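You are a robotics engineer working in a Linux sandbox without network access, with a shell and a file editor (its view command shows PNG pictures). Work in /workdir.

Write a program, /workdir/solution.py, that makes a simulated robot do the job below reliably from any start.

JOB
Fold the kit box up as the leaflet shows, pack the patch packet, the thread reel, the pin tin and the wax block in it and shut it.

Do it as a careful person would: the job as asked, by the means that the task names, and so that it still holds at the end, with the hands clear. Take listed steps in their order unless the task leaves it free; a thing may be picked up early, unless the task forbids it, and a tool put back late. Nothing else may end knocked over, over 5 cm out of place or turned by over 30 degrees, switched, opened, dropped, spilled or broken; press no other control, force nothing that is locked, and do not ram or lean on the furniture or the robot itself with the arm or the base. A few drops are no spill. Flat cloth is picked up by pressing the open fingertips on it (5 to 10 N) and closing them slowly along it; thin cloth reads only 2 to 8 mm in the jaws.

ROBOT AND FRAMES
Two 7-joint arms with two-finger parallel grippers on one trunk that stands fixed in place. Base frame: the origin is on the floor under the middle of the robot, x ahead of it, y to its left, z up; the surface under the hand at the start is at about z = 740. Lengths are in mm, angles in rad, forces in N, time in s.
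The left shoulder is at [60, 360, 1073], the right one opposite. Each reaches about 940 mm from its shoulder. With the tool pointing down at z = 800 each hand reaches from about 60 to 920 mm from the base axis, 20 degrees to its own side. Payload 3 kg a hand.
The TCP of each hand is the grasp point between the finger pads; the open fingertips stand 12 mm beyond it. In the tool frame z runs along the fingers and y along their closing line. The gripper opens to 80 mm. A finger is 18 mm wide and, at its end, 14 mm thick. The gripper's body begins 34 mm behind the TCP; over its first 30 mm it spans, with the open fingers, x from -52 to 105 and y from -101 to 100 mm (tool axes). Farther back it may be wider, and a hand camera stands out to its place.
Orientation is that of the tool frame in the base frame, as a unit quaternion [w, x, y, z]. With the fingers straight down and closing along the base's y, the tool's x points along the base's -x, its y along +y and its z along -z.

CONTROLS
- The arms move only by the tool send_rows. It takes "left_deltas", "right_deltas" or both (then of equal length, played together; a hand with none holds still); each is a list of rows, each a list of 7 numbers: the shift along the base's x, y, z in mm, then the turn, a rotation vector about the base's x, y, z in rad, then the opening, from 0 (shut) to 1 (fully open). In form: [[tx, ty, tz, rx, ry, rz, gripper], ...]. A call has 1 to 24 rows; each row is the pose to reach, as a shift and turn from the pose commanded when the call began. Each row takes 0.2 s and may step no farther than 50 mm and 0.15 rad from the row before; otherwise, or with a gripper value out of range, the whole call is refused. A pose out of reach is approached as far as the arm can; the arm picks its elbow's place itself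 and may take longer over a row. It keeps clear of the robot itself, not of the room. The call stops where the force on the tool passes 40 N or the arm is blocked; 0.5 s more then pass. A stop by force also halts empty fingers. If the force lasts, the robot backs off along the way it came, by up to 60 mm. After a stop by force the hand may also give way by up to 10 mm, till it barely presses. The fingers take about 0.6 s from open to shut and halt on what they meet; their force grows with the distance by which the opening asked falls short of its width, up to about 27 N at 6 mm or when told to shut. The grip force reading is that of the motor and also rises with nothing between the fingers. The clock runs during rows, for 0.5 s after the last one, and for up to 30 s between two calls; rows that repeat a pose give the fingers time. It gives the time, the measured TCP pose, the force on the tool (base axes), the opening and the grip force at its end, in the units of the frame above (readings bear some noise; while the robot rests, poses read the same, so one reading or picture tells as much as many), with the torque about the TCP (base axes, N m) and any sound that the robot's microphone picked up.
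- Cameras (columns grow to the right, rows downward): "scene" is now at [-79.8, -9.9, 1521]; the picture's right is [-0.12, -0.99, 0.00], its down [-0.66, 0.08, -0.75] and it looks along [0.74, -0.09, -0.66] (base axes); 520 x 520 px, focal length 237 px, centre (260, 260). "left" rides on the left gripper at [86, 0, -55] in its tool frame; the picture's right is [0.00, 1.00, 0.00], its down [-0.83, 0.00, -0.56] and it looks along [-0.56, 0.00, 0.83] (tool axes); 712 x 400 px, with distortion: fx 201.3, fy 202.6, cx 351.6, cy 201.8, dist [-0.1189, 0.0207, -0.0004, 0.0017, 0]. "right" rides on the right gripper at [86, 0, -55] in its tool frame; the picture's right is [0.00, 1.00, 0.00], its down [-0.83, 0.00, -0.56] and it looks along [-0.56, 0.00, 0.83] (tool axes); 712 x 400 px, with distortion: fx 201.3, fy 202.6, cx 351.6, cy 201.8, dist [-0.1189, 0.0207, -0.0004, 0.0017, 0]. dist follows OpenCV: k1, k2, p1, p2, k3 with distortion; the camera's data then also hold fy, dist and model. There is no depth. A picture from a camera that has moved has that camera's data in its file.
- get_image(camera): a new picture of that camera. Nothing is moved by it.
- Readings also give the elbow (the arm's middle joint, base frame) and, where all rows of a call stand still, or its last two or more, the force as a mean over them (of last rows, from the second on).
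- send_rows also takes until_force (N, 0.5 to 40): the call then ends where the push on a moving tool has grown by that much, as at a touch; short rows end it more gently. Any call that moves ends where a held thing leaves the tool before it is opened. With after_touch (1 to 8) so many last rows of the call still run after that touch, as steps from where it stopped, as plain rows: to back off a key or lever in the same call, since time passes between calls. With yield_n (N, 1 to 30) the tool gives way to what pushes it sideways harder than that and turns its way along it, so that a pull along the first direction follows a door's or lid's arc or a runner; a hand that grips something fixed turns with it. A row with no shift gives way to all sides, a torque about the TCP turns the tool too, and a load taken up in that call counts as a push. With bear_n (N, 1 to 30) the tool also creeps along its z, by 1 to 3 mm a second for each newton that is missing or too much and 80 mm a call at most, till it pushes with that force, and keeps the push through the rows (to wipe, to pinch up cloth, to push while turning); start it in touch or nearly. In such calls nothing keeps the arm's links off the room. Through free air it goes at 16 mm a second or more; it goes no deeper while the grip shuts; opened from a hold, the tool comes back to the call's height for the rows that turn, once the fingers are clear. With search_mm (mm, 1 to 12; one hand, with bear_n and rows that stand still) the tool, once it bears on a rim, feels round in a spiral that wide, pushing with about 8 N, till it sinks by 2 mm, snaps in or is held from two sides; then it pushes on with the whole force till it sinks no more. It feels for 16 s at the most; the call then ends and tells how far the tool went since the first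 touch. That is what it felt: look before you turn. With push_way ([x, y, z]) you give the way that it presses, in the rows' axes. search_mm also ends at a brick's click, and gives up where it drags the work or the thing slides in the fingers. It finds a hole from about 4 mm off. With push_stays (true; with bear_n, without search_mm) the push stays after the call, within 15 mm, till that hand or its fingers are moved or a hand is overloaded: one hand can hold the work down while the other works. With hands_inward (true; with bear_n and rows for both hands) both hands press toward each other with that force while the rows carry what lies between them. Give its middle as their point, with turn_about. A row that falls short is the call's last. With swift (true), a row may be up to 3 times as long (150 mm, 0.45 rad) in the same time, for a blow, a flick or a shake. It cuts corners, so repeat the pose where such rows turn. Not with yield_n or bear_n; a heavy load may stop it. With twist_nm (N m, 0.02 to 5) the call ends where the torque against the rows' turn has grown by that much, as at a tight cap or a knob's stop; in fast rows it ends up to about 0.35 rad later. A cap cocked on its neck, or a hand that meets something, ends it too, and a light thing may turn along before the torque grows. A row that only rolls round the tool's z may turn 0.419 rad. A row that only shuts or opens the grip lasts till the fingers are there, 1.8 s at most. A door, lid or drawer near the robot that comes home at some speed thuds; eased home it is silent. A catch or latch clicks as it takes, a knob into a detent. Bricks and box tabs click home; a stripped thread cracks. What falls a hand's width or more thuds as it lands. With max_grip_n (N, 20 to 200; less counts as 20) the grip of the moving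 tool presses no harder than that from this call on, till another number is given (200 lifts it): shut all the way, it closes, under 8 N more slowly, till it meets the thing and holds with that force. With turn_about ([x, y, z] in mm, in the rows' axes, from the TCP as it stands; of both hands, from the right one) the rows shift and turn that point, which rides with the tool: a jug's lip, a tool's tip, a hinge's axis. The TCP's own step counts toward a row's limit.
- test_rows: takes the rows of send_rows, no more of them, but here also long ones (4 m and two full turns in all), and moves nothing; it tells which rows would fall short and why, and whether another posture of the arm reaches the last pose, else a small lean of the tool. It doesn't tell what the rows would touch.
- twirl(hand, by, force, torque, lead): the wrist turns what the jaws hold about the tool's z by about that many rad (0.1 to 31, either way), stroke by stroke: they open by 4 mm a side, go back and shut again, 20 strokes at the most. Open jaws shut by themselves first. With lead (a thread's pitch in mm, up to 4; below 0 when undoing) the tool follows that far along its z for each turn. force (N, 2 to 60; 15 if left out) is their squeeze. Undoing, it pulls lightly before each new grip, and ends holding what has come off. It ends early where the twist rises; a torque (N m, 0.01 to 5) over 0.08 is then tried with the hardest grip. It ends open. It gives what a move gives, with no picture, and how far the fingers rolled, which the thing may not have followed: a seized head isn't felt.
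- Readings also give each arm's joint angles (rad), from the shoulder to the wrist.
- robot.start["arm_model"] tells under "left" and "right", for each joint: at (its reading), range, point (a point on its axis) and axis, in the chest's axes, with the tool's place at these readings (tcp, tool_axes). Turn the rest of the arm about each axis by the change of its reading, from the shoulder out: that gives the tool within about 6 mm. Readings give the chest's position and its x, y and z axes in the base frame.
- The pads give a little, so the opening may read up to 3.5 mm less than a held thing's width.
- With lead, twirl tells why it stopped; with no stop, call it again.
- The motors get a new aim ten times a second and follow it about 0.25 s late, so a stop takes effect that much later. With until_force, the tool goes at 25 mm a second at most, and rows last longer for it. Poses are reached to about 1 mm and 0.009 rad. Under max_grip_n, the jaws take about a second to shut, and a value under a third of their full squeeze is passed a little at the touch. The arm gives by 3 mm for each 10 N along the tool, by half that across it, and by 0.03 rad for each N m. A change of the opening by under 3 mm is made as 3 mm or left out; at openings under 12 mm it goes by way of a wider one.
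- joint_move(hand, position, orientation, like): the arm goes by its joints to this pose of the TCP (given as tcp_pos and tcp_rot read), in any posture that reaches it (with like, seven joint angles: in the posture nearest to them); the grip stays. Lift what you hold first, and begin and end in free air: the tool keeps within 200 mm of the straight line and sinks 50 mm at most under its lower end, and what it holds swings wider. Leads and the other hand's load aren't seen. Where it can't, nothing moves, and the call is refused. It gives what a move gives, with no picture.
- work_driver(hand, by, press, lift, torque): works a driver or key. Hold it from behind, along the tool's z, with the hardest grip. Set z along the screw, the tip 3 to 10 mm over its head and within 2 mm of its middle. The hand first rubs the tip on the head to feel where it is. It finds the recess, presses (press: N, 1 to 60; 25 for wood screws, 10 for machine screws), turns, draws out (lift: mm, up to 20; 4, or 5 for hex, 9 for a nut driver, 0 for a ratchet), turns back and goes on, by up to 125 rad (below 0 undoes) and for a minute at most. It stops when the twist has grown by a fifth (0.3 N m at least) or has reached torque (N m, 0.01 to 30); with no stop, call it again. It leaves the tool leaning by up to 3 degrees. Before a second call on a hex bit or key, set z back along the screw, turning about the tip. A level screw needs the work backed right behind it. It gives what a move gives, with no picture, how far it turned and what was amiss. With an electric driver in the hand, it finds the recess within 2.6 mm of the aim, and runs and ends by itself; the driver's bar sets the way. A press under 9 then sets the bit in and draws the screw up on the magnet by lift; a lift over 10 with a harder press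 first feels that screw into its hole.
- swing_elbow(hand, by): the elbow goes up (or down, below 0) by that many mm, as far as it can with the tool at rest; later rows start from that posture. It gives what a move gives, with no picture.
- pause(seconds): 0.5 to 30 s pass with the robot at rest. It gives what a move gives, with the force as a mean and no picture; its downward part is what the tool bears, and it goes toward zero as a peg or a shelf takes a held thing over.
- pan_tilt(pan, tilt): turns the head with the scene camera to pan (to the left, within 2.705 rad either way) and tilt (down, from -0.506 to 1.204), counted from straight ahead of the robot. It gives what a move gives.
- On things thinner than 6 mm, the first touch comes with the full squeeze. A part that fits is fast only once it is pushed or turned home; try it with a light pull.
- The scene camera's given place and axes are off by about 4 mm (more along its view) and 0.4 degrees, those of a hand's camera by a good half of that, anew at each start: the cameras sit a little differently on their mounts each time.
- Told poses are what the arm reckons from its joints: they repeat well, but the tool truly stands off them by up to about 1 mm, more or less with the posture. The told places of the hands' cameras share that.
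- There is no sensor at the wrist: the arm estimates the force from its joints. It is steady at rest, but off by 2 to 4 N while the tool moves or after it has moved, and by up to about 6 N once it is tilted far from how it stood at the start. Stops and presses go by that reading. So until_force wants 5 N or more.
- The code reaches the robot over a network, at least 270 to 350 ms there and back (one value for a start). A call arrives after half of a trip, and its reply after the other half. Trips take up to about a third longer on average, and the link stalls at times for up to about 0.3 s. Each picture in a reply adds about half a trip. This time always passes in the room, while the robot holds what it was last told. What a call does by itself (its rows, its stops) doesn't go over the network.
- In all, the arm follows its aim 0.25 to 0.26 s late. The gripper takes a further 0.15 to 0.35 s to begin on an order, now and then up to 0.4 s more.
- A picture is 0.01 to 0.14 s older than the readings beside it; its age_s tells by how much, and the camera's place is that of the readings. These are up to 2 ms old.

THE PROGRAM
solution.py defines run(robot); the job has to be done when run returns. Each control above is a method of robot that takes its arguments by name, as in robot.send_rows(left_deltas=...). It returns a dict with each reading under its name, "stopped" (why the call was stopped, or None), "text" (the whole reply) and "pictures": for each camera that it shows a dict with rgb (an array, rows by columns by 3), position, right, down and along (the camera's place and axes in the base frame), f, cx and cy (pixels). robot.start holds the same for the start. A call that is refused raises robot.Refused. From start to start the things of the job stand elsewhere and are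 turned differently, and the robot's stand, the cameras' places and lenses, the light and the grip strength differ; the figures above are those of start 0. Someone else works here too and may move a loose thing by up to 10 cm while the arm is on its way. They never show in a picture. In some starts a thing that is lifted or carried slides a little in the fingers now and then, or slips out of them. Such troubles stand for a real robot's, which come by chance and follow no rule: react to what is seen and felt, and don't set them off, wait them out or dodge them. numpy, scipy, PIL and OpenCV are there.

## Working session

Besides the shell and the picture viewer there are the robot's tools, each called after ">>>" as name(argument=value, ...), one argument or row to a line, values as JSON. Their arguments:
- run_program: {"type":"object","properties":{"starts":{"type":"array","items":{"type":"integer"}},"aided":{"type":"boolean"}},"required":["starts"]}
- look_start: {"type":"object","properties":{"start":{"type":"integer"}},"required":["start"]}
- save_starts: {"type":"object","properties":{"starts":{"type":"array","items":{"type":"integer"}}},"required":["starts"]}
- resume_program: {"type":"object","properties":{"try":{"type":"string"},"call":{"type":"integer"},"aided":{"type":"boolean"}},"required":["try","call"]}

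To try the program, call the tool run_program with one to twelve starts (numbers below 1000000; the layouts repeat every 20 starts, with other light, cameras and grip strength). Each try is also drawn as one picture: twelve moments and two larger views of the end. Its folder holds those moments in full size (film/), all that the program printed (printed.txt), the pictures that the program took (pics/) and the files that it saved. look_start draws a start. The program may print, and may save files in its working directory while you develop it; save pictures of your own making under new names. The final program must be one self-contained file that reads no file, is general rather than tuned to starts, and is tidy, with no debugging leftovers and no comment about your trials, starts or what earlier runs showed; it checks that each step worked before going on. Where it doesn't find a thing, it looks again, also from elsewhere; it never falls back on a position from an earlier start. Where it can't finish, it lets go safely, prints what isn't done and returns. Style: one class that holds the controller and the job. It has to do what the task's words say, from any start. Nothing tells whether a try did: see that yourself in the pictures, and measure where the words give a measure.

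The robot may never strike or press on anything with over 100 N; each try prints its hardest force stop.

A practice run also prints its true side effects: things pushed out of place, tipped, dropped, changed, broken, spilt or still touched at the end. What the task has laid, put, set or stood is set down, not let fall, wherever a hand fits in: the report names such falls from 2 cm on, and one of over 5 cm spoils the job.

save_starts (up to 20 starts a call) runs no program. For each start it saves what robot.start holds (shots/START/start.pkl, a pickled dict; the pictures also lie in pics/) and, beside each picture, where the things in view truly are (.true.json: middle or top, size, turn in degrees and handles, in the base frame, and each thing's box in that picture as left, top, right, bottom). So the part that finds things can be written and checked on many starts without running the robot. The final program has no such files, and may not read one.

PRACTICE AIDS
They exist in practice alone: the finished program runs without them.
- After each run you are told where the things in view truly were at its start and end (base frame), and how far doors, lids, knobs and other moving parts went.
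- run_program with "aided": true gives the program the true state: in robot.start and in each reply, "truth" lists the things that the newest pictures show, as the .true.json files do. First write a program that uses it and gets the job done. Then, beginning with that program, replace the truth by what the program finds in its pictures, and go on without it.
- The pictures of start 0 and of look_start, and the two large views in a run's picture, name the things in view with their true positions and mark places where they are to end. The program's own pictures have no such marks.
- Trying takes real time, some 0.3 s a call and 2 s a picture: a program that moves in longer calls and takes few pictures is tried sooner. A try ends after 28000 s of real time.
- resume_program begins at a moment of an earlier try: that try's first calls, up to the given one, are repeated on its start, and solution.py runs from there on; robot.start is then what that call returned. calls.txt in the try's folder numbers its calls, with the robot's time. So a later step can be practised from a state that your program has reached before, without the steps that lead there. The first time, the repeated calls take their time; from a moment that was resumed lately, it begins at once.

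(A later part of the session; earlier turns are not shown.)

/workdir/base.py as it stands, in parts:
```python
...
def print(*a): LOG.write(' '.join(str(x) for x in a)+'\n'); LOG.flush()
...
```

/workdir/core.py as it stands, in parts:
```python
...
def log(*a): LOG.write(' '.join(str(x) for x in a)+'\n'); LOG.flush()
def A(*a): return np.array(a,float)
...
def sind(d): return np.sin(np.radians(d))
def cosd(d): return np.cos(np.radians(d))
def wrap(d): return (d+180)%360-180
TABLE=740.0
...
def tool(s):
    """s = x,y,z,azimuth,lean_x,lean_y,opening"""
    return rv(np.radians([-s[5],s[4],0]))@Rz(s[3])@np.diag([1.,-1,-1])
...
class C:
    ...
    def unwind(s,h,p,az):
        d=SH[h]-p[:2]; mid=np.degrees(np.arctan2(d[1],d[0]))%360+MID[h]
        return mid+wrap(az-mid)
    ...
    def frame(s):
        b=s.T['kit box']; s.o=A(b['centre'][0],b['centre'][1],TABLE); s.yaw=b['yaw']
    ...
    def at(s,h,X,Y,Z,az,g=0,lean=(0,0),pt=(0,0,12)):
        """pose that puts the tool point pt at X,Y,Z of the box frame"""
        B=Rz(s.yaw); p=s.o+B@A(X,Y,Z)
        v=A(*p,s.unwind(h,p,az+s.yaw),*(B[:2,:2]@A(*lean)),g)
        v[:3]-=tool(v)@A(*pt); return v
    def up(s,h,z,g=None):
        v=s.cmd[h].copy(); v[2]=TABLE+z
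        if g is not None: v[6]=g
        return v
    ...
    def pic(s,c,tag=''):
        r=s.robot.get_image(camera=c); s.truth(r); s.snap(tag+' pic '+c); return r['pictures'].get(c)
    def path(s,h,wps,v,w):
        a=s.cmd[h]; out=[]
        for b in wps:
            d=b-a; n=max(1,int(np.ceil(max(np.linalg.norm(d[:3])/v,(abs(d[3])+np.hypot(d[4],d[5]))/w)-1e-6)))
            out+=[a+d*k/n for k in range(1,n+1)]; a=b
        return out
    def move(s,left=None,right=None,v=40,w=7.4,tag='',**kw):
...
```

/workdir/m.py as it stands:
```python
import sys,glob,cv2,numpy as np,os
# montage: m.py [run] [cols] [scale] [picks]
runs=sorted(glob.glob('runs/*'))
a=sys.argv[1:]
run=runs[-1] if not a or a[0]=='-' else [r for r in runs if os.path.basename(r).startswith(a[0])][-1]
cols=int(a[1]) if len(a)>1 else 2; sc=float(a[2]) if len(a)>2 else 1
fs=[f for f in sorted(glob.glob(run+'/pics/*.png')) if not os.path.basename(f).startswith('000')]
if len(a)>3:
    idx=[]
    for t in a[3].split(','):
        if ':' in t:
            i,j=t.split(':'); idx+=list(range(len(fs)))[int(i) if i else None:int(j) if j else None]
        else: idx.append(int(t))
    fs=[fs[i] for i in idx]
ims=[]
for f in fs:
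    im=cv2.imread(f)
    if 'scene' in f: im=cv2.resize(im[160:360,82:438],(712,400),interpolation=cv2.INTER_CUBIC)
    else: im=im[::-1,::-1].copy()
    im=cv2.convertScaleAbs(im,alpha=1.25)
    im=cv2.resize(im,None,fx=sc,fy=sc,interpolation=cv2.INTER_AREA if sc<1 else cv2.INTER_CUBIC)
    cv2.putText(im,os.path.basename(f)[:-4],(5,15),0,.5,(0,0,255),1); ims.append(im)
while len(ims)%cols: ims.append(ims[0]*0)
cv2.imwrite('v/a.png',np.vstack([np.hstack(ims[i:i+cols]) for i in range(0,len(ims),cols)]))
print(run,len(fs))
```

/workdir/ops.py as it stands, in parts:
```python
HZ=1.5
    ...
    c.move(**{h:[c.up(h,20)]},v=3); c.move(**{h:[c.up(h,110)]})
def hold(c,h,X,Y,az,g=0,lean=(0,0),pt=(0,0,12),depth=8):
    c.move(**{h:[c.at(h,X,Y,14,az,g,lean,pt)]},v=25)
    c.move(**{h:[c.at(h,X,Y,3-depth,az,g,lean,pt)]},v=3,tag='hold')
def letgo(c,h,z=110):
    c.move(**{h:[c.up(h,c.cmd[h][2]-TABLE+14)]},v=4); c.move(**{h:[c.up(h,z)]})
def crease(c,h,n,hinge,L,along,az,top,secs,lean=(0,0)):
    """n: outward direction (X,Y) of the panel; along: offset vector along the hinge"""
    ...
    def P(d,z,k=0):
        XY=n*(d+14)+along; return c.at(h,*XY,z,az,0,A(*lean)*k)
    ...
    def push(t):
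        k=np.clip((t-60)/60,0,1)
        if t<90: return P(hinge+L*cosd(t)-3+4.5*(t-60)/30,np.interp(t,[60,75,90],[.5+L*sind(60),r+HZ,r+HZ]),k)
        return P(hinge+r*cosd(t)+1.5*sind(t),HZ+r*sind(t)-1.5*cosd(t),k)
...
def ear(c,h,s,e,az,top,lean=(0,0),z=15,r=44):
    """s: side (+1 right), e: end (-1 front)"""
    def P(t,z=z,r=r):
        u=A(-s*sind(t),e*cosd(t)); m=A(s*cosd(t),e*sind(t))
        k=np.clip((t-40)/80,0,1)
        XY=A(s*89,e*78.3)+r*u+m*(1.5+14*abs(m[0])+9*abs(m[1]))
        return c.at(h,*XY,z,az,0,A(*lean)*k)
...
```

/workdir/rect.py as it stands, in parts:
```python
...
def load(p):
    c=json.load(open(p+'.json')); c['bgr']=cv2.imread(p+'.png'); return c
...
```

```bash
cd /workdir && ./L && python3 m.py - 3 0.66
```

```text
press r tcp[ 0.2 39.9 15.3] e[ 0.2 -0.1  4.3] F[-0.7  2.6 13.7] w=79.6 gf=0.0 
   # 0 press box[539.0, -228.0] y69.0 t0
slid r tcp[-2.2 48.8 15.1] e[-1.6  0.5  4.1] F[-0.   0.9  9.2] w=80.0 gf=0.0 
slid r tcp[-0.6 40.1 15.3] e[-0.6  0.1  4.3] F[ 1.5 -0.4 13.6] w=80.0 gf=0.1 
   # 1 slid box[543.0, -213.0] y81.0 t0
   # 2  pic right box[542.0, -213.0] y81.0 t0
hold r tcp[  0.  104.6  14.9] e[ 0.  -0.4 10.9] F[-5.   7.6 33.2] w=80.0 gf=0.0 
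   # 3 hold box[542.0, -213.0] y81.0 t0
push l tcp[150.7 -55.2  12.9] e[ 1.9 -0.2  0.4] F[ 3.6 -0.2  2.6] w=0.0 gf=29.0 
   # 4 push box[542.0, -213.0] y81.0 t0
lift l tcp[123.4 -55.6  57.5] e[ 0.3 -0.6  0.6] F[-0.6  0.   1.3] w=0.0 gf=29.0 
   # 5 lift box[542.0, -213.0] y81.0 t0
over l tcp[ 71.2 -57.2  41.7] e[ 0.9 -0.1  0.2] F[1.7 0.2 1.9] w=0.0 gf=28.4 
   # 6 over box[543.0, -213.0] y81.0 t0
rel l tcp[131.4 -54.7 102. ] e[0.9 0.3 0. ] F[ 0.8  0.6 -0.3] w=0.0 gf=28.7 
   # 7 rel box[543.0, -213.0] y81.0 t0
   # 8  pic scene box[543.0, -213.0] y81.0 t0
 l tcp[ 36.1 -55.3 101.5] e[197.9  -0.3  75.5] F[ 0.3 -1.3  1.7] w=0.0 gf=28.7 stopped in row 4 (right hand): the arm was blocked (hand on something 
    EXTRA {'the left forearm leant on something, up to 19 N': ''}
   # 9 STOP box[542.0, -214.0] y81.0 t0
runs/013_start2 2
```

View /workdir/runs/013_start2/film.png

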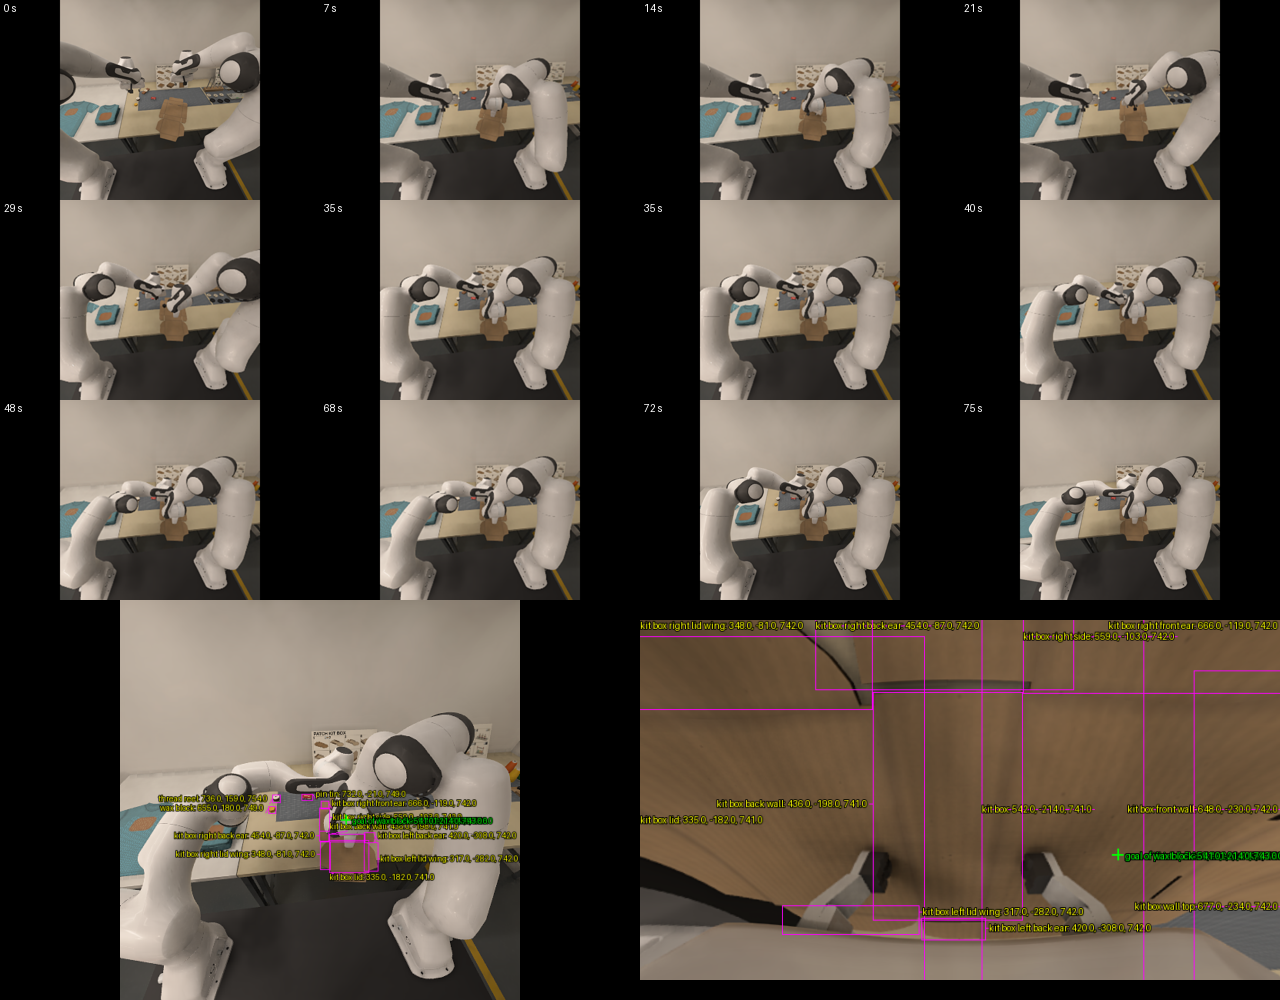

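```bash
cd /workdir && grep -n -i -B2 -A6 "drag\|slid" runs/00[3-9]*/solution.py runs/01[01]*/solution.py | head -60; ls runs/013_start2/film; cat runs/010*/log.txt | head -20
```

```text
00_0s.png
01_7s.png
02_14s.png
03_21s.png
04_29s.png
05_35s.png
06_35s.png
07_40s.png
08_48s.png
09_68s.png
10_72s.png
11_75s.png
 t=3.1 left box[35.1  0.1 58.9] err[ 0.1  0.1 -1.1] F[ 0.1  1.  -0.2] w=0.0 gf=29.5 stop=
 t=3.1 right box[-170.    -0.2  120.2] err[-0.  -0.2  0.2] F[-0.5 -0.9  0.2] w=0.0 gf=26.6 stop=
 t=4.2 left box[34.5  0.2 21. ] err[-0.5  0.2  1. ] F[-0.4 -0.1 -0.4] w=0.0 gf=29.9 stop=
hold t=6.0 left box[34.3 -0.6 15.4] err[-0.7 -0.6  9.4] F[ 4.7  7.4 19.6] w=0.0 gf=29.5 stop=
 t=7.2 right box[-159.2    0.3   42.2] err[0.6 0.3 0.2] F[-1.1 -0.6  1.5] w=0.0 gf=26.4 stop=
   TRUTH  right box[528.0, -165.0, 741.0] y87.0 t0; left side=0; right side=0; back wall=0; front wall=0; left back ear=0; left front ear=0; right back ear=0; right front ear=0; wall top=-0; inner wall=-0
 t=10.0 right box[-158.     0.5   13. ] err[-0.2  0.5  0.5] F[-1.4 -0.8  3.8] w=0.0 gf=25.9 stop=
push t=11.8 right box[-150.8    0.2   13.1] err[-2.   0.2  0.6] F[-6.5  2.2  2.1] w=0.0 gf=26.2 stop=
lift t=14.1 right box[-148.4    0.    29.1] err[-2.7  0.  -0.9] F[-6.2  0.8 -3.7] w=0.0 gf=26.0 stop=
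   ANG 18.4
lift t=15.4 right box[-144.4    0.2   37.9] err[-2.5  0.2 -0.2] F[-8.1 -1.4 -2.1] w=0.0 gf=26.3 stop=
   ANG 29.0
lift t=16.6 right box[-139.4    0.2   45.3] err[-2.6  0.2 -0.2] F[-7.3 -1.2 -0.1] w=0.0 gf=25.7 stop=
   ANG 39.5
lift t=17.9 right box[-132.6    0.3   52.4] err[-2.1  0.3  0.6] F[-7.1  0.3  0.6] w=0.0 gf=25.9 stop=
   ANG 50.4
 t=19.5 right box[-165.     0.2   54.8] err[-0.   0.2 -0.2] F[ 0.4 -0.7 -0.1] w=0.0 gf=26.2 stop=
   ANG rel 21.5
 t=22.8 left box[114.7  -0.1  22.2] err[-0.3 -0.1  0.2] F[-1.5  0.7  0.9] w=0.0 gf=29.2 stop=
 t=22.8 right box[-165.1   -0.3   59.9] err[-0.1 -0.3 -0.1] F[-0.7  0.3 -0.2] w=0.0 gf=26.4 stop=
```

```bash
cd /workdir && cat > e2.py <<'E'
def run(robot):
    c=C(robot); c.frame(); h='right'
    c.move(left=[A(450,200,950,c.cmd['left'][3],0,0,0)],right=[c.at(h,0,0,150,90,80)])
    c.pic('right')
    c.move(right=[c.at(h,0,0,12,90,80)]); c.move(right=[c.at(h,0,0,-2,90,80)],v=3,tag='press')
    c.move(right=[c.at(h,30,0,-2,90,80)],v=4,tag='slid X+30')
    c.move(right=[c.at(h,30,-30,-2,90,80)],v=10,tag='slid Y-30')
    c.move(right=[c.up(h,30)],v=4); c.frame()
    c.move(right=[c.at(h,-30,0,40,0,0)])
    hold(c,h,-30,0,0,0,depth=9); c.frame()
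    k='left'
    def edge(t,i=3,dz=.5): return c.at(k,86.5+51.3*cosd(t)-i+14,0,dz+51.3*sind(t),270)
    c.move(left=[edge(0,-10,90),edge(0,-10,14)]); c.pic('left')
    for i,dz,step in ((3,.5,2),(3,0,2),(4.5,0,2),(3,-1,1)):
        c.move(left=[edge(0,-8,4),edge(0,-5,dz)],v=4); c.move(left=[edge(0,i,dz)],v=2,tag=f'push {i} {dz}')
        c.move(left=[edge(t,i,dz) for t in np.arange(step,12.1,step)],tag='lift')
        c.move(left=[edge(12,-8,dz)],v=4)
    def pad(t,i=3,dz=.5,roll=4): return c.at(k,86.5+51.3*cosd(t)-i,0,dz+14*sind(roll)+51.3*sind(t),270,80,(roll,0),(0,-40,12))
    c.move(left=[edge(0,-10,40)]); c.move(right=[c.up(h,30)],v=4); c.move(right=[c.at(h,-78,0,30,0,0)]); hold(c,h,-78,0,0,0,depth=9); c.frame()
    c.move(left=[pad(0,-10,40),pad(0,-10,14)])
    for i,dz,step in ((3,0,2),(2,0,2),(1.2,0,2)):
        c.move(left=[pad(0,-8,4),pad(0,-5,dz)],v=4); c.move(left=[pad(0,i,dz)],v=2,tag=f'pad {i} {dz}')
        c.move(left=[pad(t,i,dz) for t in np.arange(step,12.1,step)],tag='lift')
        c.move(left=[pad(12,-8,dz)],v=4)
    c.pic('left')
E
cat core.py ops.py e2.py > solution.py; python3 fake.py 539 -228 69 all; python3 - <<'E'
import numpy as np,os
os.chdir('/tmp/fk'); import sys; sys.path.insert(0,'/workdir'); import core
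print(core.tool([0,0,0,270,0,0])@[0,-40,12])
E
```

```text
   2 press r hands 278 arms 249 ikerr 0.0 lim 0.67 q6 0.27 leaflet 158
   3 slid X+30 r hands 265 arms 228 ikerr 0.0 lim 0.69 q6 0.27 leaflet 149
   4 slid Y-30 r hands 271 arms 231 ikerr 0.1 lim 0.77 q6 0.32 leaflet 126
   8 hold r hands 323 arms 242 ikerr 0.0 lim 0.15 q6 0.24 leaflet 131
!! 10  l hands -12 arms 41 ikerr 0.3 lim 0.81 q6 0.75 leaflet 86
!! 11  l hands -20 arms 39 ikerr 0.0 lim 0.78 q6 0.74 leaflet 79
!! 12 push 3 0.5 l hands -28 arms 32 ikerr 0.0 lim 0.77 q6 0.74 leaflet 80
!! 13 lift l hands -28 arms 28 ikerr 0.0 lim 0.77 q6 0.75 leaflet 83
!! 14  l hands -22 arms 32 ikerr 0.0 lim 0.79 q6 0.75 leaflet 85
!! 15  l hands -20 arms 40 ikerr 0.0 lim 0.78 q6 0.74 leaflet 79
!! 16 push 3 0 l hands -28 arms 32 ikerr 0.0 lim 0.77 q6 0.74 leaflet 80
!! 17 lift l hands -28 arms 29 ikerr 0.0 lim 0.77 q6 0.75 leaflet 83
!! 18  l hands -23 arms 32 ikerr 0.0 lim 0.79 q6 0.75 leaflet 85
!! 19  l hands -20 arms 40 ikerr 0.0 lim 0.78 q6 0.74 leaflet 79
!! 20 push 4.5 0 l hands -29 arms 30 ikerr 0.0 lim 0.77 q6 0.74 leaflet 80
!! 21 lift l hands -30 arms 27 ikerr 0.0 lim 0.77 q6 0.75 leaflet 83
!! 22  l hands -24 arms 30 ikerr 0.0 lim 0.79 q6 0.75 leaflet 85
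!! 23  l hands -20 arms 40 ikerr 0.0 lim 0.77 q6 0.74 leaflet 79
!! 24 push 3 -1 l hands -28 arms 32 ikerr 0.0 lim 0.77 q6 0.74 leaflet 79
!! 25 lift l hands -28 arms 29 ikerr 0.0 lim 0.77 q6 0.74 leaflet 81
!! 26  l hands -23 arms 32 ikerr 0.0 lim 0.79 q6 0.75 leaflet 84
!! 27  l hands 7 arms 41 ikerr 0.0 lim 0.86 q6 0.78 leaflet 100
!! 28  r hands -11 arms 41 ikerr 0.0 lim 0.14 q6 0.25 leaflet 100
!! 29  r hands 9 arms 66 ikerr 0.0 lim 0.18 q6 0.27 leaflet 100
   31 hold r hands 36 arms 85 ikerr 0.0 lim 0.24 q6 0.19 leaflet 100
!! 32  l hands -7 arms 44 ikerr 0.0 lim 0.76 q6 0.75 leaflet 102
!! 33  l hands -20 arms 40 ikerr 0.0 lim 0.73 q6 0.74 leaflet 95
!! 34 pad 3 0 l hands -26 arms 32 ikerr 0.0 lim 0.72 q6 0.74 leaflet 96
!! 35 lift l hands -25 arms 30 ikerr 0.0 lim 0.73 q6 0.75 leaflet 99
!! 36  l hands -16 arms 33 ikerr 0.0 lim 0.75 q6 0.75 leaflet 101
!! 37  l hands -20 arms 40 ikerr 0.0 lim 0.73 q6 0.74 leaflet 95
!! 38 pad 2 0 l hands -26 arms 33 ikerr 0.0 lim 0.72 q6 0.74 leaflet 96
!! 39 lift l hands -25 arms 31 ikerr 0.0 lim 0.73 q6 0.75 leaflet 99
!! 40  l hands -16 arms 34 ikerr 0.0 lim 0.75 q6 0.75 leaflet 101
!! 41  l hands -20 arms 40 ikerr 0.0 lim 0.73 q6 0.74 leaflet 95
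!! 42 pad 1.2 0 l hands -25 arms 34 ikerr 0.0 lim 0.72 q6 0.74 leaflet 96
!! 43 lift l hands -24 arms 32 ikerr 0.0 lim 0.73 q6 0.75 leaflet 98
!! 44  l hands -16 arms 35 ikerr 0.0 lim 0.75 q6 0.75 leaflet 101
[ 40.  -0. -12.]
```

```bash
cd /workdir && sed -i 's/c.at(h,-30,0,40,0,0)/c.at(h,-45,0,40,180,0)/; s/hold(c,h,-30,0,0,0,depth=9)/hold(c,h,-45,0,180,0,depth=9)/; s/c.at(h,-78,0,30,0,0)/c.at(h,-75,0,30,180,0)/; s/hold(c,h,-78,0,0,0,depth=9)/hold(c,h,-75,0,180,0,depth=9)/' e2.py; cat core.py ops.py e2.py > solution.py; python3 fake.py 539 -228 69 | cut -c1-60 | head -8
```

```text
(no output)
```

>>> run_program(
  starts=[2],
  aided=true,
)

```text
start 2: the program crashed; ended at 10 s after 6 calls; force stops 1, the hardest at 40 N; side effects: kit box is still touched; picture: runs/014_start2/film.png
truly, at the start (base frame, mm): kit box middle [539.0, -228.0, 741.0], turned 69.0 degrees; patch packet middle [884.0, 69.0, 750.0], turned -38.0 degrees; kit box inside top [537.0, -227.0, 743.0], turned 69.0 degrees; thread reel middle [736.0, 159.0, 754.0], turned -106.0 degrees; pin tin middle [732.0, -21.0, 749.0], turned 77.0 degrees; wax block middle [655.0, 180.0, 749.0], turned 19.0 degrees; kit box front wall middle [639.0, -267.0, 741.0], turned to -0.0 degrees (shut 90.0, open 0.0); kit box wall top middle [666.0, -278.0, 741.0], turned to -0.0 degrees (shut 90.0, open 0.0); kit box inner wall middle [692.0, -288.0, 741.0], turned to -0.0 degrees (shut 90.0, open 0.0); kit box left front ear middle [598.0, -372.0, 741.0], turned to -0.0 degrees (shut 90.0, open 0.0); kit box right front ear middle [680.0, -163.0, 741.0], turned to -0.0 degrees (shut 90.0, open 0.0); kit box left side middle [498.0, -332.0, 741.0], turned to 0.0 degrees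 (shut 90.0, open 0.0); kit box right side middle [580.0, -124.0, 741.0], turned to -0.0 degrees (shut 90.0, open 0.0); kit box back wall middle [439.0, -189.0, 741.0], turned to -0.0 degrees (shut 90.0, open 0.0); kit box left back ear middle [399.0, -293.0, 741.0], turned to 0.0 degrees (shut 90.0, open 0.0); folded teal t-shirt middle [544.0, 436.0, 791.0], turned -90.0 degrees
truly, at the end (base frame, mm): kit box middle [551.0, -212.0, 741.0], turned 69.0 degrees; patch packet middle [884.0, 69.0, 750.0], turned -38.0 degrees; kit box inside top [550.0, -212.0, 743.0], turned 69.0 degrees; thread reel middle [736.0, 159.0, 754.0], turned -106.0 degrees; pin tin middle [732.0, -21.0, 749.0], turned 77.0 degrees; wax block middle [655.0, 180.0, 749.0], turned 19.0 degrees; kit box right side middle [591.0, -108.0, 742.0], turned to 0.0 degrees (shut 90.0, open 0.0); kit box front wall middle [652.0, -251.0, 742.0], turned to 0.0 degrees (shut 90.0, open 0.0); kit box back wall middle [451.0, -174.0, 742.0], turned to 0.0 degrees (shut 90.0, open 0.0); kit box left side middle [512.0, -317.0, 742.0], turned to 0.0 degrees (shut 90.0, open 0.0); kit box wall top middle [679.0, -261.0, 742.0], turned to -0.0 degrees (shut 90.0, open 0.0); kit box right back ear middle [491.0, -70.0, 742.0], turned to 0.0 degrees (shut 90.0, open 0.0); kit box right front ear middle [692.0, -146.0, 742.0], turned to 0.0 degrees (shut 90.0, open 0.0); kit box left back ear middle [412.0, -279.0, 742.0], turned to 0.0 degrees (shut 90.0, open 0.0); kit box left front ear middle [612.0, -355.0, 742.0], turned to 0.0 degrees (shut 90.0, open 0.0); kit box inner wall middle [705.0, -271.0, 742.0], turned to -0.0 degrees (shut 90.0, open 0.0)
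truly, parts that move: kit box front wall turns from 90 (shut) to 0 (open) degrees: -0 at the start, -0 to -0 on the way, 0 at the end; kit box wall top turns from 90 (shut) to 0 (open) degrees: -0 at the start, -0 to -0 on the way, -0 at the end; kit box inner wall turns from 90 (shut) to 0 (open) degrees: -0 at the start, -0 to -0 on the way, -0 at the end; kit box left front ear turns from 90 (shut) to 0 (open) degrees: -0 at the start, -0 to -0 on the way, 0 at the end; kit box right front ear turns from 90 (shut) to 0 (open) degrees: -0 at the start, -0 to -0 on the way, 0 at the end; kit box left side turns from 90 (shut) to 0 (open) degrees: 0 at the start, 0 to 0 on the way, 0 at the end; kit box right side turns from 90 (shut) to 0 (open) degrees: -0 at the start, -0 to -0 on the way, 0 at the end; kit box back wall turns from 90 (shut) to 0 (open) degrees: -0 at the start, -0 to -0 on the way, 0 at the end
Traceback (most recent call last):
  File "solution.py", line 137, in run
    c.move(right=[c.at(h,30,-30,-2,90,80)],v=10,tag='slid Y-30')
    ~~~~~~^^^^^^^^^^^^^^^^^^^^^^^^^^^^^^^^^^^^^^^^^^^^^^^^^^^^^^
  File "solution.py", line 85, in move
    if 'until_force' not in kw: s.snap('STOP'); raise Stopped(r['stopped'])
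                                                ^^^^^^^^^^^^^^^^^^^^^^^^^^^
<run_path>.Stopped: stopped in row 3 (right hand): the force on the tool passed its limit at 40 N (the readings are from after the stop); the commanded pose is now the measured one
```

```bash
cd /workdir && ./L | sed 's/w=.*//' | awk '{printf "%s%s", $0, (/^ +#/ ? "\n" : "")}' | sed 's/  */ /g'
```

```text
 # 0 pic right box[539.0, -228.0] y69.0 t0
press r tcp[-0.8 -0.8 15. ] e[-0.8 -0.8 5. ] F[-1.1 4. 13.6] # 1 press box[539.0, -228.0] y69.0 t0
slid X+30 r tcp[28.8 -1.9 15.1] e[-1.2 -1.9 5.1] F[-4.3 1. 12.8] # 2 slid X+30 box[547.0, -213.0] y69.0 t0
slid Y-30 r tcp[31. -6.3 15.4] e[ 1. 23.7 5.4] F[0. 1.3 0.2] # 3 STOP box[551.0, -212.0] y69.0 t0
```

```bash
cd /workdir && python3 - <<'E'
s=open('e2.py').read().split('\n')
s=[l for l in s if not any(k in l for k in ("tag='press'","slid X","slid Y")) and l.strip()!="c.move(right=[c.up(h,30)],v=4); c.frame()"]
open('e2.py','w').write('\n'.join(s))
E
cat > L <<'E'
#!/bin/bash
cat $(ls -d /workdir/runs/* | tail -1)/log.txt | sed 's/ gf=[0-9.]*//; s/w=0.0//; s/ t0//' | awk '{printf "%s%s", $0, (/^ +#|EXTRA|^[^ ]*$/ ? "\n" : "")}' | sed 's/  */ /g; s/\[ /[/g; s/\.0,/,/g; s/\.0\]/]/g' | sed -n "${1:-1},\$p"
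E
cat core.py ops.py e2.py > solution.py; python3 fake.py 539 -228 69 | cut -c1-60 | head -8
```

```text
(no output)
```

>>> run_program(
  starts=[2],
  aided=true,
)

```text
start 2: the program crashed; ended at 62 s after 33 calls; force stops 1, the hardest at 40 N; side effects: kit box is still touched; picture: runs/015_start2/film.png
truly, at the start (base frame, mm): kit box middle [539.0, -228.0, 741.0], turned 69.0 degrees; patch packet middle [884.0, 69.0, 750.0], turned -38.0 degrees; kit box inside top [537.0, -227.0, 743.0], turned 69.0 degrees; thread reel middle [736.0, 159.0, 754.0], turned -106.0 degrees; pin tin middle [732.0, -21.0, 749.0], turned 77.0 degrees; wax block middle [655.0, 180.0, 749.0], turned 19.0 degrees; kit box front wall middle [639.0, -267.0, 741.0], turned to -0.0 degrees (shut 90.0, open 0.0); kit box wall top middle [666.0, -278.0, 741.0], turned to -0.0 degrees (shut 90.0, open 0.0); kit box inner wall middle [692.0, -288.0, 741.0], turned to -0.0 degrees (shut 90.0, open 0.0); kit box left front ear middle [598.0, -372.0, 741.0], turned to -0.0 degrees (shut 90.0, open 0.0); kit box right front ear middle [680.0, -163.0, 741.0], turned to -0.0 degrees (shut 90.0, open 0.0); kit box left side middle [498.0, -332.0, 741.0], turned to 0.0 degrees (shut 90.0, open 0.0); kit box right side middle [580.0, -124.0, 741.0], turned to -0.0 degrees (shut 90.0, open 0.0); kit box back wall middle [439.0, -189.0, 741.0], turned to -0.0 degrees (shut 90.0, open 0.0); kit box left back ear middle [399.0, -293.0, 741.0], turned to 0.0 degrees (shut 90.0, open 0.0); folded teal t-shirt middle [544.0, 436.0, 791.0], turned -90.0 degrees
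truly, at the end (base frame, mm): kit box middle [540.0, -228.0, 741.0], turned 69.0 degrees; kit box inside top [539.0, -227.0, 743.0], turned 69.0 degrees; thread reel middle [736.0, 159.0, 754.0], turned -106.0 degrees; pin tin middle [732.0, -21.0, 749.0], turned 77.0 degrees; wax block middle [655.0, 180.0, 749.0], turned 19.0 degrees; kit box right side middle [582.0, -123.0, 742.0], turned to 0.2 degrees (shut 90.0, open 0.0); kit box left side middle [499.0, -332.0, 742.0], turned to 0.2 degrees (shut 90.0, open 0.0); kit box right back ear middle [482.0, -84.0, 742.0], turned to 0.0 degrees (shut 90.0, open 0.0); kit box right front ear middle [681.0, -163.0, 742.0], turned to 0.0 degrees (shut 90.0, open 0.0); kit box left back ear middle [400.0, -293.0, 742.0], turned to 0.0 degrees (shut 90.0, open 0.0); kit box left front ear middle [599.0, -371.0, 742.0], turned to 0.0 degrees (shut 90.0, open 0.0); kit box front wall middle [640.0, -267.0, 742.0], turned to 0.0 degrees (shut 90.0, open 0.0); kit box back wall middle [441.0, -188.0, 742.0], turned to 0.0 degrees (shut 90.0, open 0.0); kit box wall top middle [667.0, -278.0, 742.0], turned to -0.0 degrees (shut 90.0, open 0.0); kit box inner wall middle [694.0, -288.0, 742.0], turned to -0.0 degrees (shut 90.0, open 0.0); kit box right lid wing middle [380.0, -55.0, 742.0], turned to 0.0 degrees (shut 90.0, open 0.0)
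truly, parts that move: kit box front wall turns from 90 (shut) to 0 (open) degrees: -0 at the start, -0 to -0 on the way, 0 at the end; kit box wall top turns from 90 (shut) to 0 (open) degrees: -0 at the start, -0 to -0 on the way, -0 at the end; kit box inner wall turns from 90 (shut) to 0 (open) degrees: -0 at the start, -0 to -0 on the way, -0 at the end; kit box left front ear turns from 90 (shut) to 0 (open) degrees: -0 at the start, -0 to -0 on the way, 0 at the end; kit box right front ear turns from 90 (shut) to 0 (open) degrees: -0 at the start, -0 to -0 on the way, 0 at the end; kit box left side turns from 90 (shut) to 0 (open) degrees: 0 at the start, 0 to 0.2 on the way, 0.2 at the end; kit box right side turns from 90 (shut) to 0 (open) degrees: -0 at the start, -0 to 9.9 on the way, 0.2 at the end; kit box back wall turns from 90 (shut) to 0 (open) degrees: -0 at the start, -0 to -0 on the way, 0 at the end
Traceback (most recent call last):
  File "solution.py", line 149, in run
    c.move(left=[pad(t,i,dz) for t in np.arange(step,12.1,step)],tag='lift')
    ~~~~~~^^^^^^^^^^^^^^^^^^^^^^^^^^^^^^^^^^^^^^^^^^^^^^^^^^^^^^^^^^^^^^^^^^
  File "solution.py", line 85, in move
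    if 'until_force' not in kw: s.snap('STOP'); raise Stopped(r['stopped'])
                                                ^^^^^^^^^^^^^^^^^^^^^^^^^^^
<run_path>.Stopped: stopped in row 6 (right hand): the force on the tool passed its limit at 40 N (the readings are from after the stop); the commanded pose is now the measured one
```

```bash
cd /workdir && ./L
```

```text
 # 0 pic right box[539, -228] y69.0
hold r tcp[-44.6 -0.1 15. ] e[0.4 -0.1 9. ] F[-3.3 7.2 26. ] # 1 hold box[539, -228] y69.0
 # 2 pic left box[539, -228] y69.0
push 3 0.5 l tcp[150.7 0.5 12.5] e[1.9 0.5 0. ] F[4.6 2. 1.2] # 3 push 3 0.5 box[539, -228] y69.0
lift l tcp[150.1 0.6 20.9] e[2.5 0.6 -2.3] F[5.2 0.6 -2.9] # 4 lift box[540, -228] y69.0 RS=9
push 3 0 l tcp[150.9 0.6 12.5] e[2.1 0.6 0.5] F[6.3 1.5 2.4] # 5 push 3 0 box[540, -228] y68.0
lift l tcp[150.3 0.5 20.2] e[2.6 0.5 -2.5] F[5.7 0.4 -3.6] # 6 lift box[540, -228] y68.0 RS=9
push 4.5 0 l tcp[150.9 0.1 12.6] e[3.6 0.1 0.6] F[6.6 0.1 4. ] # 7 push 4.5 0 box[540, -228] y68.0
lift l tcp[149.9 0.2 21.2] e[3.7 0.2 -1.5] F[7.3 -1.9 -1.9] # 8 lift box[540, -228] y68.0 RS=10
push 3 -1 l tcp[151.1 0.4 12.4] e[2.3 0.4 1.4] F[5.9 -0.8 3.1] # 9 push 3 -1 box[540, -228] y68.0
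lift l tcp[150.3 0.5 20. ] e[2.6 0.5 -1.7] F[5.6 -3. -2. ] # 10 lift box[540, -228] y69.0 RS=9
hold r tcp[-75. -0.3 15.1] e[0. -0.3 9.1] F[-3.9 6.1 24.5] # 11 hold box[540, -228] y69.0
pad 3 0 l tcp[98.4 0.3 15.7] e[2.7 0.3 -0. ] F[6.5 0.7 -0.6] w=80.0 # 12 pad 3 0 box[540, -228] y68.0
lift l tcp[98.4 -0.1 23. ] e[3.7 -0.1 -3.4] F[-0.2 -1.4 1.3] w=79.6 stopped in row 6 (right hand): the force on the tool passed its limit # 13 STOP box[540, -228] y68.0
```

```bash
cd /workdir
python3 - <<'E'
s=open('ops.py').read()
s=s[s.index('def hold'):]
s='HZ=1.5\n'+s.replace("def edge(t,i=3,dz=.5)","def edge(t,i=3.5,dz=-.7)").replace("hinge+L*cosd(t)-3+4.5*(t-60)/30","hinge+L*cosd(t)-3.5+5*(t-60)/30").replace("[.5+L*sind(60)","[-.7+L*sind(60)")
s+='''
def carry(c,h,X,Y,z,az,x,y,yaw,g=44):
    """pinch an upright panel and slide the box to a new place"""
    c.move(**{h:[c.at(h,X,Y,90,az,g),c.at(h,X,Y,z,az,g)]},v=25)
    c.move(**{h:[c.at(h,X,Y,z,az,0)]*3},tag='pinch')
    o,y0,az0=c.o.copy(),c.yaw,c.cmd[h][3]; turn=wrap(yaw-y0); P=[]
    for k in np.linspace(0,1,12):
        c.o=o+(A(x,y,TABLE)-o)*k; c.yaw=y0+turn*k; v=c.at(h,X,Y,z+1,az,0); v[3]=az0+turn*k; P.append(v)
    c.move(**{h:P},v=15,w=4,tag='moved')
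    v=c.cmd[h].copy(); v[6]=g; c.move(**{h:[v]*2}); c.move(**{h:[c.up(h,100)]},tag='free')
def chain(t1,t2,t3):
    d=lambda a:A(-cosd(a),sind(a))
    h2=A(-81.6,HZ)+51*d(t1); h3=h2+6.7*d(t1+t2); f=t1+t2+t3
    return h3,d(f),A(-sind(f),-cosd(f)),A(-81.6,HZ),d(t1),A(-sind(t1),-cosd(t1))
def front(c,h,X=18):
    def edge(t,i=3.5,dz=-.7):
        h3,d,*_=chain(t,.5*t,.42*t); E=h3+48.2*d
        return c.at(h,X,E[0]+i-14,E[1]-HZ+dz,0)
    def one(t1,t23,roll,g,r=36):
        h3,d,m,*_=chain(t1,t23*.53,t23*.47); y=A(cosd(roll),sind(roll))
        C1=h3+r*d+m*(1.5+7*abs(m@y))
        return c.at(h,X,*C1,0,g,(0,-roll),(0,-(g/2+7),12))
    def two(t1,t23,r=36,q=44,gap=0):
        h3,d,m,h1,d1,m1=chain(t1,t23*.53,t23*.47); y=A(1,0)
        for _ in range(4):
            C1=h3+r*d+m*(1.5+7*abs(m@y)); C2=h1+q*d1+m1*(1.5+gap+7*abs(m1@y))
            if C2[1]>C1[1]: C2[1]=C1[1]
            y=(C1-C2)/np.linalg.norm(C1-C2)
        return one(t1,t23,np.degrees(np.arctan2(y[1],y[0])),np.linalg.norm(C1-C2)-14,r)
    c.move(**{h:[edge(0,-10,90),edge(0,-10,14)]}); c.move(**{h:[edge(0,-8,3),edge(0,-5)]},v=4)
    c.move(**{h:[edge(0)]},v=2,tag='push')
    c.move(**{h:[edge(t,np.interp(t,[0,10,47],[3.5,1.5,-1.5]),np.interp(t,[0,10,47],[-.7,-2,-9])) for t in (1,2,4,6,9,12,16,20,25,30,35,41,47)]},tag='lift')
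    c.pic('scene')
    e=two(57,78,gap=2); roll=np.hypot(*e[4:6]); log('roll',roll,e[6])
    c.move(**{h:[one(47+10*k,42+36*k,roll*k,e[6]*k) for k in np.linspace(.1,1,10)]},tag='roll')
    c.move(**{h:[two(57+33*k,78-18*k) for k in np.linspace(0,1,8)]},v=8,tag='wall')
    for t in (80,100,120,140,155):
        c.move(**{h:[two(90,a) for a in (t-10,t-5,t)]},v=6,tag=f'over{t}')
    c.pic(h)
    z=c.cmd[h][2]-TABLE-12
    c.move(**{h:[c.at(h,X,-83.1+g/2,14,0,g) for g in (16,12)]+[c.at(h,X,-78.3,14,0,0)]*4},v=3,tag='squeeze')
    c.move(**{h:[c.at(h,X,-78.3,14,0,40)]*2+[c.at(h,X,-78.3,100,0,40)]},tag='rel')
'''
open('ops.py','w').write(s)
E
cat > e1.py <<'E'
def run(robot):
    c=C(robot); c.frame()
    c.move(right=[c.at('right',0,105,130,0,80)],left=[c.at('left',160,-55,130,270)])
    c.pic('left'); c.frame()
    hold(c,'right',0,105,0,80,depth=8)
    crease(c,'left',(1,0),86.5,51.3,(0,-55),270,139,20,lean=(0,-10))
    letgo(c,'right',150); c.move(right=[A(450,-380,950,c.unwind('right',A(450,-380),180),0,0,80)]); c.frame()
    carry(c,'left',92,-20,25,270,500,-150,180)
    if type(robot).__name__=='Fake': robot.box=[500,-150,180]
    c.move(left=[c.at('left',0,-90,130,270)]); c.move(right=[c.at('right',0,105,130,0,80)])
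    c.pic('left'); c.frame()
    hold(c,'right',0,105,0,80,depth=8)
    crease(c,'left',(-1,0),86.5,51.3,(0,-55),270,139,20,lean=(0,-10))
    for s in (-1,1):
        ear(c,'left',s,-1,270,140,lean=(0,-15))
    c.move(left=[c.at('left',0,-220,120,270),c.at('left',18,-220,120,360)])
    c.pic('left')
    letgo(c,'right',90); c.move(right=[c.at('right',-55,95,90,180,80)]); c.frame()
    hold(c,'right',-55,95,180,80,depth=8)
    front(c,'left')
    c.pic('left')
E
cat core.py ops.py e1.py > solution.py; python3 fake.py 539 -228 69 all; tail -30 /tmp/fk/log.txt | grep -E "^(roll|over|wall|squeeze)"
```

```text
!! 1  lr hands 26 arms 39 ikerr 2.8 lim 0.00 q6 0.51 leaflet 110
!! 2  r hands 53 arms 53 ikerr 0.0 lim 0.00 q6 0.29 leaflet 110
!! 3 hold r hands 82 arms 80 ikerr 0.2 lim 0.00 q6 0.29 leaflet 110
   6 push l hands 45 arms 43 ikerr 0.0 lim 0.60 q6 0.90 leaflet 37
   7 lift l hands 32 arms 29 ikerr 0.0 lim 0.60 q6 0.90 leaflet 40
!! 8 over l hands 31 arms -4 ikerr 5.9 lim 0.26 q6 1.00 leaflet 65
!! 9 rel l hands 18 arms -4 ikerr 143.7 lim 0.00 q6 1.46 leaflet 20
!! 10  r hands 27 arms 22 ikerr 0.1 lim 0.00 q6 0.29 leaflet 26
!! 11  r hands 55 arms -22 ikerr 0.2 lim 0.00 q6 0.30 leaflet 26
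!! 12  r hands 114 arms -13 ikerr 0.2 lim 0.03 q6 0.53 leaflet 26
!! 14  l hands 190 arms 99 ikerr 143.0 lim 0.00 q6 1.69 leaflet 37
!! 15 pinch l hands 190 arms 99 ikerr 83.0 lim 0.00 q6 1.69 leaflet 45
!! 16 moved l hands 186 arms 48 ikerr 228.4 lim 0.00 q6 1.70 leaflet 45
!! 17 moved l hands 171 arms 32 ikerr 246.2 lim 0.00 q6 2.31 leaflet 150
!! 18  l hands 171 arms 31 ikerr 247.1 lim 0.00 q6 2.32 leaflet 178
!! 19 free l hands 173 arms 31 ikerr 279.5 lim 0.00 q6 2.39 leaflet 186
!! 20  l hands 177 arms 38 ikerr 275.7 lim 0.00 q6 2.47 leaflet 131
!! 21  r hands 75 arms -53 ikerr 0.0 lim 0.34 q6 0.51 leaflet 131
!! 22  r hands 33 arms -67 ikerr 0.0 lim 0.48 q6 0.24 leaflet 131
!! 23 hold r hands 32 arms -43 ikerr 0.0 lim 0.54 q6 0.20 leaflet 131
!! 24  l hands 32 arms -16 ikerr 241.5 lim 0.00 q6 1.56 leaflet -8
!! 25  l hands 51 arms 41 ikerr 62.1 lim 0.00 q6 1.54 leaflet -9
!! 26 push l hands 46 arms 36 ikerr 62.8 lim 0.00 q6 1.55 leaflet -7
!! 27 lift l hands 31 arms 23 ikerr 117.0 lim 0.00 q6 1.58 leaflet -3
!! 28 over l hands 31 arms 24 ikerr 183.5 lim 0.00 q6 1.82 leaflet 23
!! 29 rel l hands 35 arms 26 ikerr 183.5 lim 0.00 q6 1.81 leaflet 19
!! 30  l hands 60 arms 44 ikerr 188.3 lim 0.00 q6 1.86 leaflet 5
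!! 31 ear l hands 44 arms 47 ikerr 226.2 lim 0.00 q6 1.89 leaflet 7
!! 32 rel l hands 43 arms 58 ikerr 254.9 lim 0.00 q6 2.00 leaflet 37
!! 33  l hands 25 arms -31 ikerr 301.8 lim 0.00 q6 2.43 leaflet 87
!! 34 ear l hands 16 arms -39 ikerr 284.2 lim 0.00 q6 2.26 leaflet 83
!! 35 rel l hands 15 arms 21 ikerr 313.3 lim 0.00 q6 2.26 leaflet 82
!! 36  l hands 79 arms 79 ikerr 401.3 lim 0.00 q6 2.64 leaflet -4
!! 37  r hands 228 arms 260 ikerr 0.0 lim 0.54 q6 0.21 leaflet -4
!! 38  r hands 236 arms 272 ikerr 0.0 lim 0.49 q6 0.30 leaflet -4
!! 39  r hands 231 arms 248 ikerr 0.1 lim 0.49 q6 0.39 leaflet -4
!! 40  r hands 232 arms 249 ikerr 0.1 lim 0.67 q6 0.48 leaflet -4
!! 41  r hands 208 arms 234 ikerr 0.0 lim 0.67 q6 0.32 leaflet -4
!! 42 hold r hands 205 arms 233 ikerr 0.0 lim 0.71 q6 0.28 leaflet -4
!! 43  l hands 139 arms 151 ikerr 383.6 lim 0.00 q6 2.56 leaflet 1
!! 44  l hands 73 arms 49 ikerr 331.2 lim 0.00 q6 2.54 leaflet 35
!! 45 push l hands 59 arms 24 ikerr 304.7 lim 0.00 q6 2.53 leaflet 69
!! 46 lift l hands 46 arms -18 ikerr 307.6 lim 0.00 q6 2.53 leaflet 79
!! 47 roll l hands 38 arms 2 ikerr 374.5 lim 0.00 q6 1.86 leaflet -12
!! 48 wall l hands 105 arms 124 ikerr 348.7 lim 0.00 q6 1.84 leaflet -13
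!! 49 over80 l hands 53 arms 92 ikerr 341.6 lim 0.00 q6 2.09 leaflet 14
!! 50 over100 l hands 15 arms 14 ikerr 299.2 lim 0.00 q6 2.25 leaflet 54
!! 51 over120 l hands 18 arms -63 ikerr 233.1 lim 0.00 q6 2.31 leaflet 104
!! 52 over140 l hands 19 arms -68 ikerr 214.5 lim 0.00 q6 2.29 leaflet 104
!! 53 over155 l hands 19 arms -68 ikerr 212.6 lim 0.00 q6 2.29 leaflet 104
!! 54 squeeze l hands 17 arms -65 ikerr 210.1 lim 0.00 q6 2.27 leaflet 104
!! 55 rel l hands 17 arms -66 ikerr 248.1 lim 0.00 q6 2.28 leaflet 104
roll 57.724996192908144 39.7906551299538
roll l tcp[-168.2 -140.    62.1] e[-186.2  -30.4   -0.1] F[0. 0. 0.] w=39.7906551299538 gf=0 
wall l tcp[ -93.6 -136.5   26.3] e[-111.6  -60.5  -45. ] F[0. 0. 0.] w=38.07585840937512 gf=0 
over80 l tcp[ -36.1 -139.6   10.4] e[-54.1 -68.8 -56.7] F[0. 0. 0.] w=37.89780241361582 gf=0 
over100 l tcp[  12.8 -132.2    1.3] e[ -5.2 -65.1 -60.4] F[0. 0. 0.] w=36.60801278551264 gf=0 
over120 l tcp[  45.3 -106.9   -2.9] e[ 27.3 -40.9 -56.7] F[0. 0. 0.] w=34.17818332984386 gf=0 
over140 l tcp[  47.  -100.7   -5.1] e[ 29.  -32.3 -48.3] F[0. 0. 0.] w=29.344049791874355 gf=0 
over155 l tcp[  44.8 -100.6   -6.1] e[ 26.8 -29.3 -42.2] F[0. 0. 0.] w=23.460690231814482 gf=0 
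squeeze l tcp[  41.  -103.2   -6.7] e[ 23.  -24.9 -32.7] F[0. 0. 0.] w=0.0 gf=0 
```

```bash
cd /workdir && python3 - <<'E'
import pickle,numpy as np,kin
np.set_printoptions(precision=2,suppress=True,linewidth=200)
d=pickle.load(open('shots/2/start.pkl','rb')); print(d['left_joint angles'],d['right_joint angles'])
for r in ('013','015'):
  import glob
  S=pickle.load(open(glob.glob(f'runs/{r}*/snaps.pkl')[0],'rb'))
  for s in S[:10:(1 if r=='013' else 4)]:
    print(s['tag'][:8].ljust(8),s['m']['left'][:4].round(),np.array(s['q']['left']),'|',s['m']['right'][:4].round(),np.array(s['q']['right']))
E
```

```text
[0.312, 0.122, 0.075, 2.1, -0.012, 0.92, 0.394] [0.098, 0.099, 0.049, 2.084, -0.007, 0.958, 0.152]
press    [451. 200. 950. 180.] [ 0.31 -0.18  0.08  2.63  0.02  0.69  0.37] | [ 502. -214.  755.   69.] [ 0.82  0.52 -0.39  2.42  0.69  0.3   1.75]
slid     [451. 200. 950. 180.] [ 0.31 -0.18  0.08  2.63  0.02  0.69  0.37] | [ 501. -190.  755.  179.] [ 0.45  0.47 -0.06  2.44  0.11  0.23  0.3 ]
 pic rig [451. 200. 950. 180.] [ 0.31 -0.18  0.08  2.63  0.02  0.69  0.37] | [ 440. -255.  912.  180.] [ 0.42 -0.17 -0.16  2.74 -0.05  0.56  0.3 ]
hold     [621. -63. 853.  -9.] [ 0.31  0.78  0.41  1.55 -0.37  0.88 -2.45] | [ 439. -197.  755.   81.] [ 0.68  0.41 -0.17  2.61  0.5   0.15  1.76]
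push     [620. -73. 753.  -9.] [ 0.37  0.99  0.36  1.46 -0.43  0.77 -2.41] | [ 439. -196.  755.   81.] [ 0.68  0.41 -0.17  2.61  0.5   0.15  1.76]
lift     [ 616. -100.  798.   -9.] [ 0.39  0.94  0.38  1.42 -0.41  0.86 -2.4 ] | [ 439. -196.  755.   81.] [ 0.68  0.41 -0.17  2.61  0.5   0.15  1.76]
over     [ 610. -152.  782.   -9.] [ 0.5   1.2   0.42  0.95 -0.32  1.2  -2.46] | [ 439. -196.  755.   81.] [ 0.68  0.41 -0.17  2.61  0.5   0.15  1.76]
rel      [617. -92. 842.  -9.] [ 0.36  0.85  0.41  1.47 -0.39  0.9  -2.4 ] | [ 439. -196.  755.   81.] [ 0.68  0.41 -0.17  2.61  0.5   0.15  1.76]
 pic sce [617. -92. 842.  -9.] [ 0.36  0.85  0.41  1.47 -0.39  0.9  -2.4 ] | [ 439. -196.  755.   81.] [ 0.68  0.41 -0.17  2.61  0.5   0.15  1.76]
STOP     [ 602. -186.  842.   -8.] [ 0.23  1.35  1.14  1.04 -1.15  1.33 -2.12] | [ 440. -198.  755.   81.] [ 0.68  0.41 -0.17  2.61  0.5   0.15  1.76]
 pic rig [450. 200. 950. 180.] [ 0.31 -0.18  0.08  2.63  0.02  0.69  0.37] | [ 539. -228.  901.  159.] [ 0.18  0.13  0.08  2.4  -0.02  0.61  0.65]
lift     [592. -88. 761. -21.] [ 0.37  0.94  0.39  1.53 -0.47  0.76 -2.55] | [ 524. -270.  755.  249.] [-0.02  0.48  0.16  2.43 -0.31  0.24 -0.78]
lift     [592. -88. 761. -21.] [ 0.37  0.95  0.39  1.53 -0.47  0.76 -2.54] | [ 524. -270.  755.  249.] [-0.02  0.48  0.16  2.43 -0.31  0.24 -0.78]
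```

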